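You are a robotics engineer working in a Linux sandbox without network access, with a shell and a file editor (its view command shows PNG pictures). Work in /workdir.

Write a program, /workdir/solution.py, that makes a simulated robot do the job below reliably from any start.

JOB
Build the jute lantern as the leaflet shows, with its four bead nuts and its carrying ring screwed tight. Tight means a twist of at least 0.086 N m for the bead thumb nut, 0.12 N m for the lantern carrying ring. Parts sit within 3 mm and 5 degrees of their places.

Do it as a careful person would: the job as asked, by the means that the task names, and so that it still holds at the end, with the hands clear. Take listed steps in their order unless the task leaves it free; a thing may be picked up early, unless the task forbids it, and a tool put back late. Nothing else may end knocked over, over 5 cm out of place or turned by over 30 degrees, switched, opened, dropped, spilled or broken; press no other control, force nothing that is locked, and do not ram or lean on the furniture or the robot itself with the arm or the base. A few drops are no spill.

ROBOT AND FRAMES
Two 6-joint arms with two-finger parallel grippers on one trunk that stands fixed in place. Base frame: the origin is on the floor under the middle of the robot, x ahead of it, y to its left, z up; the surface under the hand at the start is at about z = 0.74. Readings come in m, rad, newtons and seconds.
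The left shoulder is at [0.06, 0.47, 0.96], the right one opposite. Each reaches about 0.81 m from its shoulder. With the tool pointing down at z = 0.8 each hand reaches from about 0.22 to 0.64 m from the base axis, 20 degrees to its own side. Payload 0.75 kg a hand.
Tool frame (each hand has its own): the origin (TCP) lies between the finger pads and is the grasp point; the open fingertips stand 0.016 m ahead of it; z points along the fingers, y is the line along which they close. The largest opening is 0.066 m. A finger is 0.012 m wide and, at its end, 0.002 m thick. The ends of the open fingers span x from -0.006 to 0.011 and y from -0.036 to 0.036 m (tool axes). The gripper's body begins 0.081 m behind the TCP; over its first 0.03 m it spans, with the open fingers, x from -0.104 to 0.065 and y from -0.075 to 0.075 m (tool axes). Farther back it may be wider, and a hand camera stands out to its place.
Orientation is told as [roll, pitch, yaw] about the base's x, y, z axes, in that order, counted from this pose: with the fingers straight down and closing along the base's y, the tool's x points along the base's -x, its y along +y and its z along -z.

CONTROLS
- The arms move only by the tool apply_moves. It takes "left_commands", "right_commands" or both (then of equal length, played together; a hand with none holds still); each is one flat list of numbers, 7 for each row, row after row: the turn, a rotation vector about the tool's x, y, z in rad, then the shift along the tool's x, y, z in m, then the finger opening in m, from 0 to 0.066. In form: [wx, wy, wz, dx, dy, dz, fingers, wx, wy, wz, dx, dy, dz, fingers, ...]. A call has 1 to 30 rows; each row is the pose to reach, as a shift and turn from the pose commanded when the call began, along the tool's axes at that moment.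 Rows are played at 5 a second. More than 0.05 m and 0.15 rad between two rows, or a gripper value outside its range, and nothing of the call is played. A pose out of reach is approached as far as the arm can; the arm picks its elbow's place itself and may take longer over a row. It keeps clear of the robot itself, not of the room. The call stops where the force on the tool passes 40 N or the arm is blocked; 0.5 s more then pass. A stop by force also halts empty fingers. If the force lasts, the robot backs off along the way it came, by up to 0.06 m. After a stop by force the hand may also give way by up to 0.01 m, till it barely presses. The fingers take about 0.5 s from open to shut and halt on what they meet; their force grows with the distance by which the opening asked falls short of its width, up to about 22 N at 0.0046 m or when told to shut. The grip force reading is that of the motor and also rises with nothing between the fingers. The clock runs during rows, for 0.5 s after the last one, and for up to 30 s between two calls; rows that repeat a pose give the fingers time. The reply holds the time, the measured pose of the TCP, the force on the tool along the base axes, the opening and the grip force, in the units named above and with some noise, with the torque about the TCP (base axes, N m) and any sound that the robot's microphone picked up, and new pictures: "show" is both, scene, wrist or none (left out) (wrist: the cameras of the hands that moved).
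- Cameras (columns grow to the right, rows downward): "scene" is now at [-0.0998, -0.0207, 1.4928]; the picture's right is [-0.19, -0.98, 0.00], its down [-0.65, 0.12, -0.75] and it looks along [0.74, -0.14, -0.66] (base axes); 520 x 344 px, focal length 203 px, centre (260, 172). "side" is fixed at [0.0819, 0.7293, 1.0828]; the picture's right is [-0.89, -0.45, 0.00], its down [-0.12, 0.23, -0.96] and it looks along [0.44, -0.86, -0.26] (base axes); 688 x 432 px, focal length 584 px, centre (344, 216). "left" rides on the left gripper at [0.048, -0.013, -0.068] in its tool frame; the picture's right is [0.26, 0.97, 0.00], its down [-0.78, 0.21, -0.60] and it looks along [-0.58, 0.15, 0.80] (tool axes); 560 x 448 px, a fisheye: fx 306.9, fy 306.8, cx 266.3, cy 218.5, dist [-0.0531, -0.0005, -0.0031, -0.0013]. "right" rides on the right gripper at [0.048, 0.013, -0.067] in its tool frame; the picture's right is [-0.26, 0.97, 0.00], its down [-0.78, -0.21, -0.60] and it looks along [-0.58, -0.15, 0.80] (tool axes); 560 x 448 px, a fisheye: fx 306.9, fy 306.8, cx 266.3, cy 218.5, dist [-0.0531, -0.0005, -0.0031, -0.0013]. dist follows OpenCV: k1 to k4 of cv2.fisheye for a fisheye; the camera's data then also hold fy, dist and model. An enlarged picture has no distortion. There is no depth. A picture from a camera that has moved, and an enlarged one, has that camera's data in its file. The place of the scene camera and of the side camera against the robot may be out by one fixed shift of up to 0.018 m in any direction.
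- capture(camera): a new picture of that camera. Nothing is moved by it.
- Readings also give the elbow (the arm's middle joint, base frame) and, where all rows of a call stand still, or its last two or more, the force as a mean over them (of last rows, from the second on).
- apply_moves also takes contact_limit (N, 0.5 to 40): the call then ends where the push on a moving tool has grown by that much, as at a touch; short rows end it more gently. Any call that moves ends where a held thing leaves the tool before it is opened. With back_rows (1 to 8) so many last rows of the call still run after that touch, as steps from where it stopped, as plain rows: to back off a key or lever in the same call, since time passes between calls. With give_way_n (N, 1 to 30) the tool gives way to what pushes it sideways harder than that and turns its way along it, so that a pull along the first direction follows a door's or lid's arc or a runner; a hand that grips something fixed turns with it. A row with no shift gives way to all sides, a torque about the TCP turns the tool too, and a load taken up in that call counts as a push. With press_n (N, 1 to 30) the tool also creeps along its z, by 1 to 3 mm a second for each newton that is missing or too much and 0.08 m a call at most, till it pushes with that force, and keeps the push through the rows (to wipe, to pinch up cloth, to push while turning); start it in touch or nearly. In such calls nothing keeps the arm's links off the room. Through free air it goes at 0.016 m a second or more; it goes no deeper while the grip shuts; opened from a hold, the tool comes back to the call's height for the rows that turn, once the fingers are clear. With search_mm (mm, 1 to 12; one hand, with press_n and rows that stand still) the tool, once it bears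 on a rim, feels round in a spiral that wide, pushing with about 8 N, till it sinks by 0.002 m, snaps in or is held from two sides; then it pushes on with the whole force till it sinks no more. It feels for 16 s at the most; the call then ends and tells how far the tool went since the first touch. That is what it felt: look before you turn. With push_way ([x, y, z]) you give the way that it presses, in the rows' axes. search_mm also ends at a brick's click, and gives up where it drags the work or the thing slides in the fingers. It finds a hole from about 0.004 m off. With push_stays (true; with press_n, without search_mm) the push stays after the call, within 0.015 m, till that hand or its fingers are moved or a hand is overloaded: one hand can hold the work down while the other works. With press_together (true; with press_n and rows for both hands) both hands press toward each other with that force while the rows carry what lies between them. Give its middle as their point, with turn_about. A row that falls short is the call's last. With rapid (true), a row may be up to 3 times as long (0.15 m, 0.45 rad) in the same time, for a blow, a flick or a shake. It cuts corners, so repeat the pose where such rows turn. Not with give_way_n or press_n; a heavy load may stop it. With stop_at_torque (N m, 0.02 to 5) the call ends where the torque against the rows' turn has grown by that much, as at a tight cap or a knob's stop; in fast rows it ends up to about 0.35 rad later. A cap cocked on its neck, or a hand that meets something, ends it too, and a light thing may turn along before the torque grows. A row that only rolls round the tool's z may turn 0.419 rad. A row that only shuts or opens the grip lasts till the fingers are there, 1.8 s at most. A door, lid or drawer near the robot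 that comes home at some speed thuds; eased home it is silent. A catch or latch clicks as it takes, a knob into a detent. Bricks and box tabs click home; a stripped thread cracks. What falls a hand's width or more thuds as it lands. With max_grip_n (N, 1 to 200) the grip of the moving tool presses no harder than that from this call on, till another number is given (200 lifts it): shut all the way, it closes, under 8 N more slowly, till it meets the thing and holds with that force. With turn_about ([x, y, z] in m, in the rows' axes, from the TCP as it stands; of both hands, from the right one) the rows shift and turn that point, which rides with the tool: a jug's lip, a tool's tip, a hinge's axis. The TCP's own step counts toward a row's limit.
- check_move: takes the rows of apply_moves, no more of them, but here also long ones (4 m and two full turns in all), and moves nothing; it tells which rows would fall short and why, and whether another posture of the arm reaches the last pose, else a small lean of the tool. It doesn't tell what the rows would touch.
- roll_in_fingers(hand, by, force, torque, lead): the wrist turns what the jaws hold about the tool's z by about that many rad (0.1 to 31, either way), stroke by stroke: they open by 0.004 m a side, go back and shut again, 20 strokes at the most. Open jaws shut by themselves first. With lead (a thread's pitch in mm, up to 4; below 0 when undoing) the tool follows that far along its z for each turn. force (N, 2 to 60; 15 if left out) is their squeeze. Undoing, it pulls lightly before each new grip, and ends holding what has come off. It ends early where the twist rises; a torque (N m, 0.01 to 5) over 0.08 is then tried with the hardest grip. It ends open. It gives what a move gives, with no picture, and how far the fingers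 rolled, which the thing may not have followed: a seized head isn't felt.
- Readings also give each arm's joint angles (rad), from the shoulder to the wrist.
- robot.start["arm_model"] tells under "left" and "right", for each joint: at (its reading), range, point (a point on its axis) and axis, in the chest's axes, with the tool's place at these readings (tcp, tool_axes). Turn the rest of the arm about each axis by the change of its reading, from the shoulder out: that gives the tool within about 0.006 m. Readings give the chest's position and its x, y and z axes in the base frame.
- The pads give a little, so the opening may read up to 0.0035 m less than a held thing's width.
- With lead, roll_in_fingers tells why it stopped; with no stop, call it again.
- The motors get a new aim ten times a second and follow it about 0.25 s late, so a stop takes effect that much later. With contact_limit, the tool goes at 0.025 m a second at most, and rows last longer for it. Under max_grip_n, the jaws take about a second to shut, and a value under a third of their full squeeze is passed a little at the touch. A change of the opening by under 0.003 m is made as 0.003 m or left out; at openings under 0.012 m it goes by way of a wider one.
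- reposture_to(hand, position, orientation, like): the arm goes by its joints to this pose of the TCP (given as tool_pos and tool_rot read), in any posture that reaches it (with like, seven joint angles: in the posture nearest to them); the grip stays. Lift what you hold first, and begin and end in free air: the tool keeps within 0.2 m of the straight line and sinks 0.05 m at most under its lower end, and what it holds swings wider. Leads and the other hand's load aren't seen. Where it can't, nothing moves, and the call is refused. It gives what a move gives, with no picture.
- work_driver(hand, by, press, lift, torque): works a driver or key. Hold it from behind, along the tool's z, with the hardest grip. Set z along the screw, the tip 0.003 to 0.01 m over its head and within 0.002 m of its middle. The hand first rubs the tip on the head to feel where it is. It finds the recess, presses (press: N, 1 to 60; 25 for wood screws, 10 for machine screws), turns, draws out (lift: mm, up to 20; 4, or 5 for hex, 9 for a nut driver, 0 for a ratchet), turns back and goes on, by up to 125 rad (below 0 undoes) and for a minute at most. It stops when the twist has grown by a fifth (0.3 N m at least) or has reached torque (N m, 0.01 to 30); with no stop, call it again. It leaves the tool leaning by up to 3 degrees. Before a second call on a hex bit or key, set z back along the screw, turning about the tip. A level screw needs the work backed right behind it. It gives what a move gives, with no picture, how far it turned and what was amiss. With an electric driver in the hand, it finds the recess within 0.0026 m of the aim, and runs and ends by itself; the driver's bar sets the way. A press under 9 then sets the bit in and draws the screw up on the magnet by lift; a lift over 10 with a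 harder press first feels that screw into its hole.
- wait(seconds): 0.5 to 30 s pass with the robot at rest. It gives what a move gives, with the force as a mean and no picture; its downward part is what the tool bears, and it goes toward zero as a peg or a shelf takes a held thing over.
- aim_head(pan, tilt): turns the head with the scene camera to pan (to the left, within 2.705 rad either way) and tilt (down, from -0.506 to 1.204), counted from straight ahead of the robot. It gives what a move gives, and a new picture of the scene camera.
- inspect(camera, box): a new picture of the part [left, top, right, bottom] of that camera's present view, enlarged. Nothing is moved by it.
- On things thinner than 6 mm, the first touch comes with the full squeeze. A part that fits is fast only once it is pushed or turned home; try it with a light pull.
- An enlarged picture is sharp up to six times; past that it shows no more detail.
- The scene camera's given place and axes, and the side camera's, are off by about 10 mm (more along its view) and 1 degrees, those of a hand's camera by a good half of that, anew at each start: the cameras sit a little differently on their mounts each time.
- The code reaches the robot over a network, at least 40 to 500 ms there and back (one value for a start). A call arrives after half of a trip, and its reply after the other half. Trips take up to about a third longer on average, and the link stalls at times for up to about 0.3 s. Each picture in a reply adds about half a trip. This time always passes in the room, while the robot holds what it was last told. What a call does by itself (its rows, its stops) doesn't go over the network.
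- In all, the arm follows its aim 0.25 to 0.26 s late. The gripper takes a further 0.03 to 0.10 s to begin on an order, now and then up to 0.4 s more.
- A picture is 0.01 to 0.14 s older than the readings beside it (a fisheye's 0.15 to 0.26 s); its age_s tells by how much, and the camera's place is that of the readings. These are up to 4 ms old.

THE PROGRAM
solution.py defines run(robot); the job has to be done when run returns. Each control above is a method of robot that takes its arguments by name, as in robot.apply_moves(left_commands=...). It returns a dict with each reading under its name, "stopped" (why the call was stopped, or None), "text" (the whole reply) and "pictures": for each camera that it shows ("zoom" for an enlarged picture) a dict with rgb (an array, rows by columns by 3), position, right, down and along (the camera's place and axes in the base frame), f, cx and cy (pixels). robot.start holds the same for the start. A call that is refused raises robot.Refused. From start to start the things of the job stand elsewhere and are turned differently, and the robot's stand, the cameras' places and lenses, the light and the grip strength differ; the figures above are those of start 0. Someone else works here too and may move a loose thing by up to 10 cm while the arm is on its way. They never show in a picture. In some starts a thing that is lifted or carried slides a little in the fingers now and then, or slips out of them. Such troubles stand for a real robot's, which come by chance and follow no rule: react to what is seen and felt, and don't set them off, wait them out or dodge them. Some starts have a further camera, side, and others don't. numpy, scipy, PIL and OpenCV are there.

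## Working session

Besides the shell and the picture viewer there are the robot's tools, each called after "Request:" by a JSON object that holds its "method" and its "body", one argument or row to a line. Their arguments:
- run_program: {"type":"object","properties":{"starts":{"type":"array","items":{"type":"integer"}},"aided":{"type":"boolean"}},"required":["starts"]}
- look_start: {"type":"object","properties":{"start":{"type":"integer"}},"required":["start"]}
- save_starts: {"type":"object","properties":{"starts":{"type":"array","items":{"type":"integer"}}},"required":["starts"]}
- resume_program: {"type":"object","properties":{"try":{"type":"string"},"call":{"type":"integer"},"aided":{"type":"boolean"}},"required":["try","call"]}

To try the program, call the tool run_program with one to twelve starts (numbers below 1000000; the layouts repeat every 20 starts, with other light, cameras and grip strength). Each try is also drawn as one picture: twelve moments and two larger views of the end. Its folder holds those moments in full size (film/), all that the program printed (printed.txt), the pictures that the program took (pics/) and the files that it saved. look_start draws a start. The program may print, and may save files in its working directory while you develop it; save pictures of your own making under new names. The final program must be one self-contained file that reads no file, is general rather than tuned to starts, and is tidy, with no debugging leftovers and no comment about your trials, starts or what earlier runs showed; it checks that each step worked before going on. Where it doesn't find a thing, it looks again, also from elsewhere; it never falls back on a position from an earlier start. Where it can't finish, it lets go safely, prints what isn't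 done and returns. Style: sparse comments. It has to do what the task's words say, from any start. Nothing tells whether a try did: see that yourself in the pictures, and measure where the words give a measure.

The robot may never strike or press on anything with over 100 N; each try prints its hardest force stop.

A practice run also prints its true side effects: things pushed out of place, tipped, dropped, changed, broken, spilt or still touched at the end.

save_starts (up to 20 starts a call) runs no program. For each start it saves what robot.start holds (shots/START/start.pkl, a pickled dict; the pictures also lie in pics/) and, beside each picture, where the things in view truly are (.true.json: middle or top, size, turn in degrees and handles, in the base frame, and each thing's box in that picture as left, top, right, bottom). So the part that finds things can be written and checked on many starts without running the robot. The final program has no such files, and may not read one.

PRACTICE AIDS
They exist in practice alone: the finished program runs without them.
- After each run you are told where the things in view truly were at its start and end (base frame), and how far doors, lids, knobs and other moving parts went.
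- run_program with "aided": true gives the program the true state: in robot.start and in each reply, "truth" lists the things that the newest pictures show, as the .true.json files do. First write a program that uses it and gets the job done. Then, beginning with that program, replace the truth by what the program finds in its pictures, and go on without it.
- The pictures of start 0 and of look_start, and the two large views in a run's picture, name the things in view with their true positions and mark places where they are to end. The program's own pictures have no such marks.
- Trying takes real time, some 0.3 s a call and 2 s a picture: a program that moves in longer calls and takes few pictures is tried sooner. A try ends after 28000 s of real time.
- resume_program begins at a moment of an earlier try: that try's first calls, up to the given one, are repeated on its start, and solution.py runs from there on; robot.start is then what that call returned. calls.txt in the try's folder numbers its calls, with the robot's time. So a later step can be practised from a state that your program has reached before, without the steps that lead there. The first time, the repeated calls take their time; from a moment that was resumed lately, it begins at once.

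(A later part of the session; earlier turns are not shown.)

```bash
cd /workdir && grep -n "misses 12" -B2 runs/021_start105/log.txt | grep -o "look[0-9]*" | tr '\n' ' '; python3 - <<'EOF'
import cv2,numpy as np
ims=[]
for s,n in ((105,196),(105,209)):
    im=cv2.imread(f'runs/021_start{s}/looks/{n:03d}.jpg')
    ims.append(np.hstack([im[:560,560:1120],im[560:,:560],im[560:,560:1120]])[60:500])
cv2.imwrite('/tmp/m.png',np.vstack(ims))
EOF
for s in 107 110; do grep -B7 -A3 "nut is not where" runs/021_start$s/log.txt | grep -E "EXAMINED|GONE|FOUND|TROUBLE"; grep -A9 "nut is not where" runs/021_start$s/log.txt | grep FOUND; done; grep -h -E "GONE roof" -A1 runs/01[567]_start{41,69}/log.txt 2>/dev/null| head -8;  V='look[0-9]|CHECK|shut|turn ' W=150 tools/lg 021_start106 'STEP 14 ' 48
```

```text
look209 look226 look243 look260 look277 [907 1638s] GONE nut [ -59.77 -141.23    7.42] 1.00 1.00
[908 1638s] FOUND nut 0.62 0.60 1.00 p[ -61.95 -141.84   10.82] lean[3.31 0.54] yaw120.0
[908 1638s] EXAMINED nut p[ -61.14 -141.54    9.68] lean[-4.48 -0.51] yaw119.8
[912 1653s] TROUBLE Trouble('the nut is not where it was')
[917 1662s] GONE nut [ -61.55 -141.25    9.75] 1.00 0.00
[918 1662s] FOUND nut 0.79 0.74 0.98 p[  30.71 -118.24    7.5 ] lean[-0.62 -0.57] yaw-0.0
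[923 1674s] FOUND nut 0.76 0.57 1.00 p[-190.33  -63.45   12.82] lean[ 0.15 -0.01] yaw119.9
[838 1354s] GONE nut [ -78.95 -154.97    7.93] 1.00 1.00
[839 1354s] FOUND nut 0.64 0.70 1.00 p[ -80.72 -155.16   10.73] lean[0.51 3.28] yaw120.0
[839 1354s] EXAMINED nut p[ -80.12 -155.05    9.69] lean[-3.09 -1.83] yaw119.9
[842 1362s] TROUBLE Trouble('the nut is not where it was')
[846 1370s] GONE nut [ -80.06 -155.13    9.69] 1.00 0.00
[847 1370s] FOUND nut 0.87 0.75 0.88 p[-138.71 -185.11    7.43] lean[-0.58  0.77] yaw0.0
[852 1378s] FOUND nut 0.64 0.69 1.00 p[ -71.85 -229.08    7.79] lean[-1.12 -3.48] yaw-0.1
[427 601s] GONE roof [  23.15 -179.44   -0.43] 0.93 1.00
[427 601s] FOUND roof 0.80 0.92 0.93 p[  22.01 -179.28    0.48] lean[-0.11  0.04] yaw-1.0
[1775 3412s] STEP 14 nut
[1784 3433s] GONE nut [-207.8 32.1 -0.4] 1.0 1.0
[1785 3433s] FOUND nut 0.8 0.4 1.0 p[-208.7 32.3 1.9] lean[56.4 7.3] yaw98.9
[1785 3433s] EXAMINED nut p[-208.7 32.2 1.6] lean[56.3 8.0] yaw99.7
[1785 3433s] PLAN nut 0.8 pick right
[1788 3446s] nut 0.7/85 p[-210.2 32.5 2.8] lean[-56.2 -9.3] yaw7.8 d [0.1 -1.1 1.2 -1.5 0.3 1.2]
[1796 3459s] grip nut 0 20.5 [0.8 -0.1 0.1 -1.0 4.6 11.7]
[1796 3459s] TROUBLE Trouble('the grip missed the nut')
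[1809 3486s] GONE nut [-210.2 32.5 2.8] 1.0 0.0
[1810 3486s] FOUND nut 0.8 0.4 1.0 p[-208.2 57.2 2.0] lean[51.6 23.7] yaw113.1
[1810 3486s] TROUBLE Trouble('the nut is not where it was')
[1820 3510s] GONE nut [-208.2 57.2 2.0] 1.0 1.0
[1821 3510s] FOUND nut 0.7 0.4 1.0 p[-208.1 56.8 1.8] lean[52.0 23.2] yaw113.0
[1821 3510s] EXAMINED nut p[-208.1 56.8 1.8] lean[52.0 23.1] yaw112.7
[1821 3510s] PLAN nut 0.9 pick right
[1824 3521s] nut 0.7/85 p[-209.7 56.5 2.8] lean[-51.7 -24.0] yaw26.1 d [0.4 -1 0.9 -1.6 -0.3 0.9]
[1830 3532s] grip nut 20.1 20.5 [0.3 0 0.1 1.0 0.2 -1.2]
[1833 3535s] nut 0.6/87 p[-209.6 56.7 38.6] lean[-51.7 -24.5] yaw26.5 d [1.1 -2.2 0.6 -0.1 0.7 0.2]
[1833 3535s] PLAN nut 0.6 insert right
[1842 3556s] nut 0.6/154 p[-46.6 -46.6 159.0] lean[-0.1 1.0] yaw-75.5 d [-0.3 0 0 -0.6 -0.2 -1.0]
[1842 3556s] insert nut h 20.0 due inf misses 0 [-1.0 -0.1 -0.1 -0.2 -1.5] [0.1 0 0.1]
[1849 3564s] nut 0.5/155 p[-43.6 -43.9 147.7] lean[-0.9 -0.2] yaw-76.1 d [0 -0.3 0 -0.2 0.1 0.2]
[1849 3564s] insert nut h 8.7 due 7.5 misses 0 [0.2 -0.9 -0.7 2.6 1.0] [0 0 -0.1]
[1861 3578s] nut 0.6/151 p[-44.9 -44.7 143.9] lean[-0.8 0] yaw-73.4 d [0.1 -0.2 0 -0.4 0.4 -0.4]
[1861 3578s] insert nut h 4.8 due 7.5 misses 1 [0 -0.8 1.5 0.6 0.2] [0 0 0.1]
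[1867 3584s] nut 0.6/147 p[-45.5 -45.3 138.1] lean[0.4 -1.7] yaw-74.9 d [1.0 0.5 0 0.0 -0.2 -0.5]
[1867 3584s] insert nut h -0.9 due 1.5 misses 0 [1.7 0.3 0 0 -0.2] [0.1 0 0.2]
[1875 3594s] nut 0.7/178 p[-45.4 -45.5 138.3] lean[0.4 -1.7] yaw-75.0 d [0 0 0.0 0 -0.3 0.2]
[1875 3594s] PLACED nut 0.7 0.7 -0.6 1.8
[1875 3594s] ARC nut right 0 136.0 -80.0
[1881 3620s] nut 0.7/91 p[-45.3 -45.8 139.2] lean[0.4 0.1] yaw-75.0 d [-0.1 0.4 0 0.0 -1.0 0.8]
[1896 3656s] STROKE turns 0.6 height 4.1 tight False felt 0 over 0.0
[1908 3682s] nut 0.7/109 p[-45.1 -45.2 137.2] lean[0 0.0] yaw-147.0 d [0 0 0.0 0.4 -0.5 -0.1]
[1908 3682s] STROKE turns 1.2 height 3.5 tight False felt 0 over 0.0
[1915 3705s] STROKE turns 1.8 height 3.0 tight False felt 0 over 0.0
[1924 3725s] nut 0.7/108 p[-45.3 -45.7 136.2] lean[0 0] yaw141.2 d [0 0 0.1 -0.2 -0.8 0]
[1924 3725s] STROKE turns 2.4 height 2.4 tight False felt 0 over 0.0
[1931 3752s] STROKE turns 3.0 height 2.0 tight False felt 0 over 0.0
 builder.fit_in(place)
 STEP0[0]=STATE['t']; _fit2(self,place)
 n=len(self.done); log('STEP',n,place.kind); _fit_in(self,place); checkpoint(self,str(n+1))
RuntimeError: time
```

View /tmp/m.png

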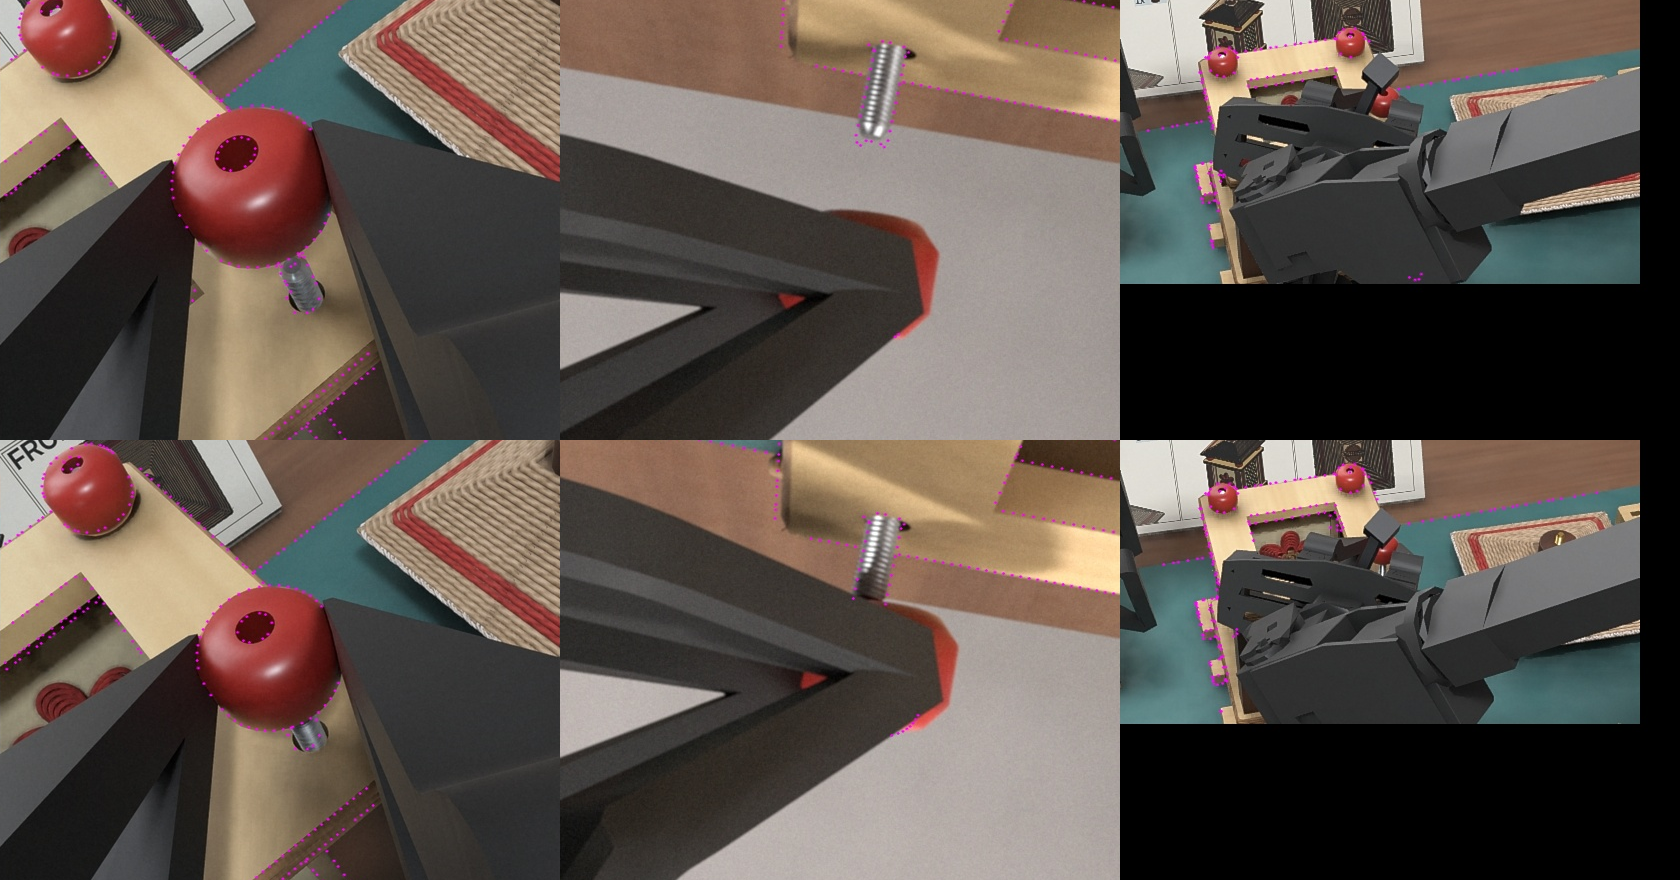

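```bash
cd /workdir && ls && wc -l src/*.py
```

```text
dev
pics
runs
shots
solution.py
src
start0
tools
   145 src/a_geom.py
   374 src/b_shapes.py
   261 src/c_vision.py
   228 src/d_arm.py
   186 src/e_cell.py
   146 src/f_survey.py
   132 src/g_grips.py
   285 src/h_hands.py
   203 src/i_find.py
   364 src/j_job.py
  2324 total
```

```bash
cd /workdir && cat src/j_job.py
```

```text
# ---------------------------------------------------------------- the job

RELAY = 1.2
STANDS = dict(post=yawed(EYE, 360, 45), ring=yawed(RING_LYING, 360, 45), candle=[EYE] + yawed(ON_SIDE, 360, 45))
# Pitch and depth of the thread, the squeeze to turn with, the twist to end at, and the step between readings of the twist.
THREADS = dict(nut=(0.8 * MM, 5.3 * MM, 20, 0.14, 0.7), ring=(1.0 * MM, 6.0 * MM, 18, 0.22, 0.2))


class Planner(Finder):
    """Each plan is a cost and the first thing to do."""

    def stage(self, arm, part, grips, poses, rise, spare=1.0, more=()):
        return Stage(arm, grips, poses, rise, self.obstacles(arm, [part], False) + list(more), spare, len(grips.T) == 1)

    def sources(self, part):
        """For each arm that may begin: its grips, and the stage of picking up unless it holds the part already."""
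        arm, grips, poses = self.holder(part), self.grips[part.name], part.T @ TURNS[part.name]
        if arm:
            grips = arm.hold[None]
            grips.T = inv(arm.grip)[None]
            return {arm: (grips, [])}
        if part.name in FLIPS and lean_of(part.T) > 0.5:
            poses = np.r_[poses, part.T @ FLIPS[part.name] @ TURNS[part.name]]
        return {arm: (grips, [self.stage(arm, part, grips, poses, LIFT)]) for arm in self.arms}

    def begin(self, arm, part, grip, poses, then):
        return then if arm.held is part else partial(self.pick, arm, part, grip, poses[0], LIFT)

    def at_place(self, arm, part, grips, place):
        drops = np.repeat(place.drops, len(place.turns))
        poses = shifted(np.tile(place.T @ place.turns, (len(place.drops), 1, 1)), np.outer(drops, UP))
        stage = self.stage(arm, part, grips, poses, place.mouths[0] + 0.014 - drops[:, None, None], 0.5)
        stage.cost += (1.0 * (drops > 0) + 40 * drops)[:, None]
        return stage

    def last_leg(self, arm, part, place):
        """Where the part is to go after a change of grip; a lying candle has to be stood up first."""
        grips = self.grips[part.name]
        if part.name != 'candle' or lean_of(part.T) < 0.5:
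            return self.at_place(arm, part, grips, place)
        stage = self.stage(arm, part, grips, at(*self.free_spots(part)[0]) @ TURNS[part.name], LIFT)
        stage.cost += RELAY
        return stage

    def plan(self, parts, place, straight=True):
        """The cheapest way for one of the parts to its place: straight, by way of the mat, or from hand to hand."""
        best, sources = (np.inf, None, None), {part: self.sources(part) for part in parts}
        for part in parts if straight else []:
            for arm, (grips, picks) in sources[part].items():
                cost, j, poses = cheapest(*picks, self.at_place(arm, part, grips, place), limit=best[0])
                if poses:
                    best = cost, part, self.begin(arm, part, grips[j], poses, partial(self.insert, arm, place, poses[-1]))
        for part in parts:
            puts = {arm: self.last_leg(arm, part, place) for arm in self.arms}
            least = min(cheapest(*picks)[0] if picks else 0 for _, picks in sources[part].values())
            least += RELAY + min(cheapest(stage, limit=best[0] - RELAY - least)[0] for stage in puts.values())
            for ways in [self.handovers] * (part.name in ('panel', 'plate')) + [self.stopovers]:
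                if least < best[0]:
                    best = min([best, *ways(part, sources[part], puts, best[0])], key=first)
        note('PLAN', place.kind, best[0], best[2] and best[2].func.__name__, best[2] and [a.name for a in best[2].args if isinstance(a, Arm)][0])
        return best

    def free_spots(self, part):
        """Spots on the mat with room for the part, those first that both hands reach well and that were seen bare."""
        points = np.c_[tuple(grid(np.arange(-0.16, 0.11, 0.03), np.arange(-0.27, 0.28, 0.03), [0]))]
        size = 0.03 if part.name == 'ring' else part.shape.width
        things = [thing for thing in self.landmarks[1:] + self.parts if thing is not part] + [self.leaflet]
        room = clearance(np.c_[points + 0.008 * UP, np.full(len(points), size)][:, None], things, 0.06)
        far = np.max([norm(points - arm.frames(HOME)[0][:3, 3], axis=1) for arm in self.arms], 0)
        around = (points[:, None] + np.r_[circle(6), [UP * 0]] * size).reshape(-1, 3)
        bare = np.any([survey.bare(around, []) for survey in self.overviews], 0).reshape(len(points), -1).all(1)
        fits = (room > 0.02) & (points[:, 0] - size > DIM['mat_x0'] * MM)
        return points[fits][np.argsort((far - 2 * room - bare)[fits])]

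    def stands(self, part):
        """Poses in which the part can be left, each with the way to leave it there."""
        if part.name not in ('panel', 'plate'):
            turns = STANDS.get(part.name, [EYE])[:1 if part.name == 'candle' and lean_of(part.T) < 0.5 else None]
            for point, R in itertools.product(self.free_spots(part)[:8 if len(turns) == 1 else 4], turns):
                yield resting(part.shape, R, point), self.set_down
        elif self.holder(part):
            for point in HOLDERS[part.name]:
                slot = Place(part.name, self.bench, point, [14])
                if not any(slot.has_entered(other) for other in self.loose(part.name)):
                    yield slot.T, partial(self.slot_in, slot) if part.name == 'panel' else self.set_down

    def stopovers(self, part, sources, puts, limit):
        for T, leave in self.stands(part):
            poses = T @ TURNS[part.name]
            rest = RELAY + min(cheapest(self.stage(arm, part, put.grips, poses, LIFT), put, limit=limit - RELAY)[0]
                               for arm, put in puts.items())
            for arm, (grips, picks) in sources.items() if rest < limit else []:
                cost, j, found = cheapest(*picks, self.stage(arm, part, grips, poses, LIFT), limit=limit - rest)
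                if found:
                    limit = cost + rest - 0.05
                    yield cost + rest, part, self.begin(arm, part, grips[j], found, partial(leave, arm, found[-1]))

    def handovers(self, part, sources, puts, limit):
        for giver, (grips, picks) in sources.items():
            taker = self.other(giver)
            for ahead, yaw in itertools.product((0.3, 0.37), vec(0, 25, -25, 50, -50) * DEG):
                poses = at(*carry(self.trunk.T, vec(ahead, 0, 0))[:2], 0.2, yaw) @ TURNS[part.name]
                take = self.stage(taker, part, puts[taker].grips, poses, 0)
                for _ in range(8):
                    rest, k, taken = cheapest(take, puts[taker], limit=limit - RELAY)
                    if not taken:
                        break
                    grip = take.grips[k]
                    T = taken[0] @ grip.T
                    hands = [body for step in (0, T[:3, :3] @ grip.out) for body in taker.bodies(taker.solve(shifted(T, step)), grip.gap())]
                    cost, j, found = cheapest(*picks, self.stage(giver, part, grips, poses, 0, more=hands), limit=limit - RELAY - rest)
                    if found:
                        limit = cost + rest + RELAY - 0.05
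                        then = partial(self.hand_over, giver, found[-1], grip, inv(found[-1]) @ taken[0])
                        yield cost + rest + RELAY, part, self.begin(giver, part, grips[j], found, then)
                        break
                    take.cost[norm((poses[:, None] @ take.grips.T - T)[..., :3, 3], axis=-1) < 0.008] = np.inf


class Builder(Planner):
    def __init__(self, robot):
        super().__init__(robot)
        self.done, self.mishaps = [], (Trouble, robot.Refused, ValueError)

    def places(self):
        """The leaflet's steps in their order."""
        base, rod = self.base, DIM['rod']
        yield Place('socket', base, (0, 0, 12), [6], drops=[3])
        yield Place('candle', base, (0, 0, 15.5), [14.5], drops=[8])
        for k in (0, 3, 1, 2):
            yield Place('post', base, (*np.multiply(CORNERS[k], rod), 12), [129, 108, 6], np.pi + k * np.pi / 2)
        for i, j in ((1, 0), (-1, 0), (0, 1), (0, -1)):
            posts = [part for part in self.built if part.name == 'post' and part.p @ (i, j, 0) > 0]
            label = 'lattice' if j else 'rosette'
            yield Place('panel', base, (i * rod, j * rod, 18), [100], abs(j) * np.pi / 2, label, posts, drops=[10, 20, 30, 40])
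        yield Place('plate', base, (0, 0, 118), [23])
        plate = self.built[-1]
        for k in (0, 3, 1, 2):
            yield Place('nut', base, (*np.multiply(CORNERS[k], rod), 139), [9.5], slack=1.5)
        yield Place('roof', plate, (0, 0, 1), [7], guides=[plate])
        roof = self.built[-1]
        yield Place('ring', roof, (0, 0, DIM['knob_z'] + 6.4), [3.6], guides=[roof], slack=1.0)

    def candidates(self, place):
        return [part for part in self.loose(place.kind) if part.label == place.label]

    def choose(self, place):
        """Looks the bench over and returns the part that is best taken next."""
        self.scan()
        if not self.candidates(place):
            self.hunt(lambda: self.candidates(place))
        parts = self.candidates(place)
        if not parts:
            raise Trouble(f'no {place.kind} is in sight')
        part = parts[0] if len(parts) == 1 else self.plan(parts, place)[1] or parts[0]
        return part if part.name in HOLDERS and part.shown else self.examine(part)

    def fetch(self, place, regrip):
        """Gets a part of the right kind into its place, and returns the arm that holds it there."""
        part = next((part for part in self.parts if part not in self.built and part.name == place.kind
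                     and (self.holder(part) or place.has_entered(part))), None) or self.choose(place)
        if place.has_entered(part) and not self.holder(part):
            return self.reseat(part, place)
        regrip &= bool(self.holder(part))
        for _ in range(7):
            action = self.plan([part], place, not regrip)[2] or regrip and self.plan([part], place)[2]
            if not action:
                break
            action()
            if action.func == self.insert:
                return action.args[0]
            regrip = False
        raise Trouble(f'no hand can bring the {part.name} to its place')

    def reseat(self, part, place):
        """Takes hold again of a part that has stuck on its way in, and brings it home."""
        (_, j, poses), arm = min([(cheapest(*picks), arm) for arm, (_, picks) in self.sources(part).items()], key=lambda way: way[0][0])
        if not poses:
            raise Trouble(f'no hand can reach the stuck {part.name}')
        self.pick(arm, part, self.grips[part.name][j], poses[0], 0)
        self.insert(arm, place, place.T @ place.turn_of(part))
        return arm

    def put(self, place, attempt):
        arm = self.fetch(place, attempt % 2 == 0)
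        part = arm.held
        self.jostled()
        self.let_go(arm)
        for wide in (1, 9):
            part.cov = wide * spread(1, 1.5, 1, 2)
            place.confine(part)
            (share, _), = self.look([arm, self.other(arm), self.head], [part], [self.spot(part)])
            if share > 0.45:
                break
        aside, height, lean = place.miss(part)
        note('PLACED', part.name, share, aside / MM, height / MM, lean / DEG)
        if share < 0.25:
            self.forget(part)
        if share < 0.25 or aside > 3 * MM or place.rise(part) > place.slack + MM or lean > 5 * DEG:
            raise Trouble(f'the {part.name} does not sit in its place')
        if place.kind not in THREADS:
            place.settle(part)
        self.built.append(part)

    def screw(self, place, attempt):
        """Turns the last part home stroke by stroke, and judges by its height and by the twist that it takes."""
        part = self.built[-1]
        pitch, depth, squeeze, torque, step = THREADS[part.name]
        height = place.miss(part)[1]
        _, arm, grip, high, low = min([self.arc(arm, part, place.T @ at(0, 0, height)) for arm in self.arms], key=first)
        if not grip:
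            raise Trouble(f'no hand can turn the {part.name}')
        note('ARC', part.name, arm.name, np.arccos(-grip.T[2, 2]) / DEG, high / DEG, low / DEG)

        def poses(headings, drops=0.0):
            return place.T @ frame(rot_z(headings), np.multiply.outer(height - drops, UP)) @ grip.T

        def start():
            """A nut can be held at any heading, the ring along or across its loop."""
            lag = (high + 0.2 - yaw_of(inv(place.T) @ part.T)) % (np.pi / 2) - 0.2
            return high - max(lag, 0) * (part.name == 'ring')

        def sweep(begin, end, drop=0.0):
            shares = np.linspace(0, 1, int(abs(end - begin) / (7.8 * DEG)) + 2)[1:]
            return arm.solve(poses(begin + shares * (end - begin), shares * drop))

        def wind_back(now):
            if abs(start() - now) > 0.1:
                arm.play(sweep(now, start()), rest=2)
            return start()

        self.park(self.other(arm))
        part.T = place.T @ at(0, 0, height, yaw_of(inv(place.T) @ part.T))
        heading = start()
        self.reach(arm, part, Grips(**{**vars(grip), 'T': inv(part.T) @ poses(heading)}))
        turned, looked, overrun, felt, idle = 0.0, 0.0, 0.0, 0, []
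        while turned < 2 * np.pi * (depth / pitch + 4):
            headings = np.linspace(high, low, 60)
            headings = headings[leeway(arm.solve(poses(headings))) > -0.02]
            high, low = headings[[0, -1]] if len(headings) > 30 else (high, low)
            begin = heading = wind_back(heading)
            self.adjust(arm, poses(heading), carry(place.T, height * UP), 0.7 * MM, 3)
            arm.set_gap(0, max_grip_n=squeeze)
            note('shut', state(self, arm))
            if arm.opening < 2.5 * MM:
                raise Trouble(f'the grip missed the {part.name}')
            near, tight, width = height + depth < pitch * (1.0 + (begin - low) / (2 * np.pi)), False, arm.opening
            while heading > low + 1e-3 and not tight and not (felt and begin - heading > 0.5):
                end = max(heading - step, low) if near else low
                try:
                    arm.play(sweep(heading, end, pitch * (heading - end) / (2 * np.pi) + 0.5 * MM), free=False, stop_at_torque=torque)
                except Stopped:
                    tight, end = True, heading + wrap(yaw_of(inv(place.T) @ arm.hand() @ inv(grip.T)) - heading)
                height = max(height - pitch * (heading - end) / (2 * np.pi), -depth)
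                heading, twist = end, arm.moment @ arm.hand()[:3, 2] / max(-grip.T[2, 2], 0.7)
                note('   turn', heading / DEG, 'twist', twist, tight, state(self, arm), 'lag', (arm.command - arm.q) * 1e3)
                tight |= abs(arm.opening - width) > 2 * MM or near and len(idle) > 0 and np.median(idle) - twist > 0.7 * torque
                idle += [twist] * (not near or len(idle) < 3)
            turned, overrun = turned + begin - heading, overrun + (begin - heading) * (height + depth < 0.6 * MM)
            part.T = place.T @ at(0, 0, height, yaw_of(inv(place.T) @ part.T) + heading - begin)
            arm.play([arm.q], free=False)
            arm.set_gap(grip.gap())
            heading = wind_back(heading)
            if near or tight or part.name == 'ring' or turned > looked + 4.5:
                part.cov, looked = spread(0.3, 18 if tight else 6, 0.4, 0.8), turned
                self.jostled()
                self.look([arm, self.head], [part], [self.spot(part)], starts=48 if tight else 12)
                height = place.miss(part)[1]
            felt = felt + 1 if tight and height + depth < 1.2 * MM else max(felt - 1, 0)
            note('STROKE', 'turns', turned / 2 / np.pi, 'height', (height + depth) / MM, 'tight', tight, 'felt', felt, 'over', overrun / 2 / np.pi)
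            if felt == 3 or overrun > 2.8 * np.pi * MM / pitch:
                return self.let_go(arm)
        raise Trouble(f'the {part.name} does not screw home')

    def recover(self, place):
        """Brings both hands into the clear after a mishap."""
        for arm in self.arms:
            if arm.held and not self.has_load(arm):
                self.forget(arm.held)
                arm.held = None
            if arm.held:
                inside = place.has_entered(arm.held)
                rise = place.mouths[0] + 0.014 - place.miss(arm.held)[1] if inside else LIFT - arm.held.p[2]
                if rise > 0:
                    arm.slide(shifted(arm.hand(), UP * rise), 0.004, rest=2, partly=True)
            elif arm.hold:
                self.let_go(arm)
        self.find_base()

    def persist(self, step, place):
        for attempt in range(1, 7):
            try:
                return step(place, attempt)
            except self.mishaps as trouble:
                note('TROUBLE', repr(trouble))
                last = trouble
            try:
                self.recover(place)
            except self.mishaps as trouble:
                print(f'No clean way out: {trouble}.')
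        raise last

    def prepare(self):
        for arm in self.arms:
            arm.sync(HOME)
        self.find_kit()
        self.find_leaflet(self.overview())
        self.scan()
        for arm in self.arms:
            self.tune(arm)
            self.park(arm)

    def fit_in(self, place):
        self.persist(self.put, place)
        if place.kind in THREADS:
            self.persist(self.screw, place)
        self.done.append(place)

    def check_lantern(self):
        """Looks at the finished lantern with the hands away."""
        for arm in self.arms:
            self.park(arm)
        self.find_base()
        for place, part in zip(self.done[-2:], self.built[-2:]):
            part.cov = spread(1.5, 2, 1.5, 1.5)
            (share, _), = self.look([self.head], [part], [self.spot(part)])
            aside, height, lean = place.miss(part)
            note('FINAL', part.name, share, aside / MM, height / MM, lean / DEG)
            if share < 0.25 or aside > 3 * MM or height > 3 * MM or lean > 5 * DEG:
                raise Trouble(f'the {part.name} has left its place')

    def put_away(self, arm):
        """Leaves the held part on a stand or, failing that, on the mat as it hangs."""
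        part = arm.held
        grips = self.sources(part)[arm][0]
        spots = [(resting(part.shape, part.T[:3, :3], point), self.set_down) for point in self.free_spots(part)[:8]]
        for T, leave in [*self.stands(part), *spots]:
            poses = cheapest(self.stage(arm, part, grips, T @ TURNS[part.name], LIFT))[2]
            if poses:
                return leave(arm, poses[0])

    def withdraw(self):
        for arm in self.arms:
            try:
                if arm.held:
                    self.put_away(arm)
                self.park(arm)
            except self.mishaps as trouble:
                print(f'The {arm.name} arm stays where it is: {trouble}.')


def run(robot):
    builder = Builder(robot)
    try:
        builder.prepare()
        for place in builder.places():
            builder.fit_in(place)
        builder.check_lantern()
        print('The lantern is built.')
    except builder.mishaps as trouble:
        left = {kind: count - sum(place.kind == kind for place in builder.done) for kind, count in KIT.items()}
        print(f'Not done: {trouble}. Still to fit:', ', '.join(f'{n} x {kind}' for kind, n in left.items() if n) or 'nothing')
        builder.withdraw()
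```

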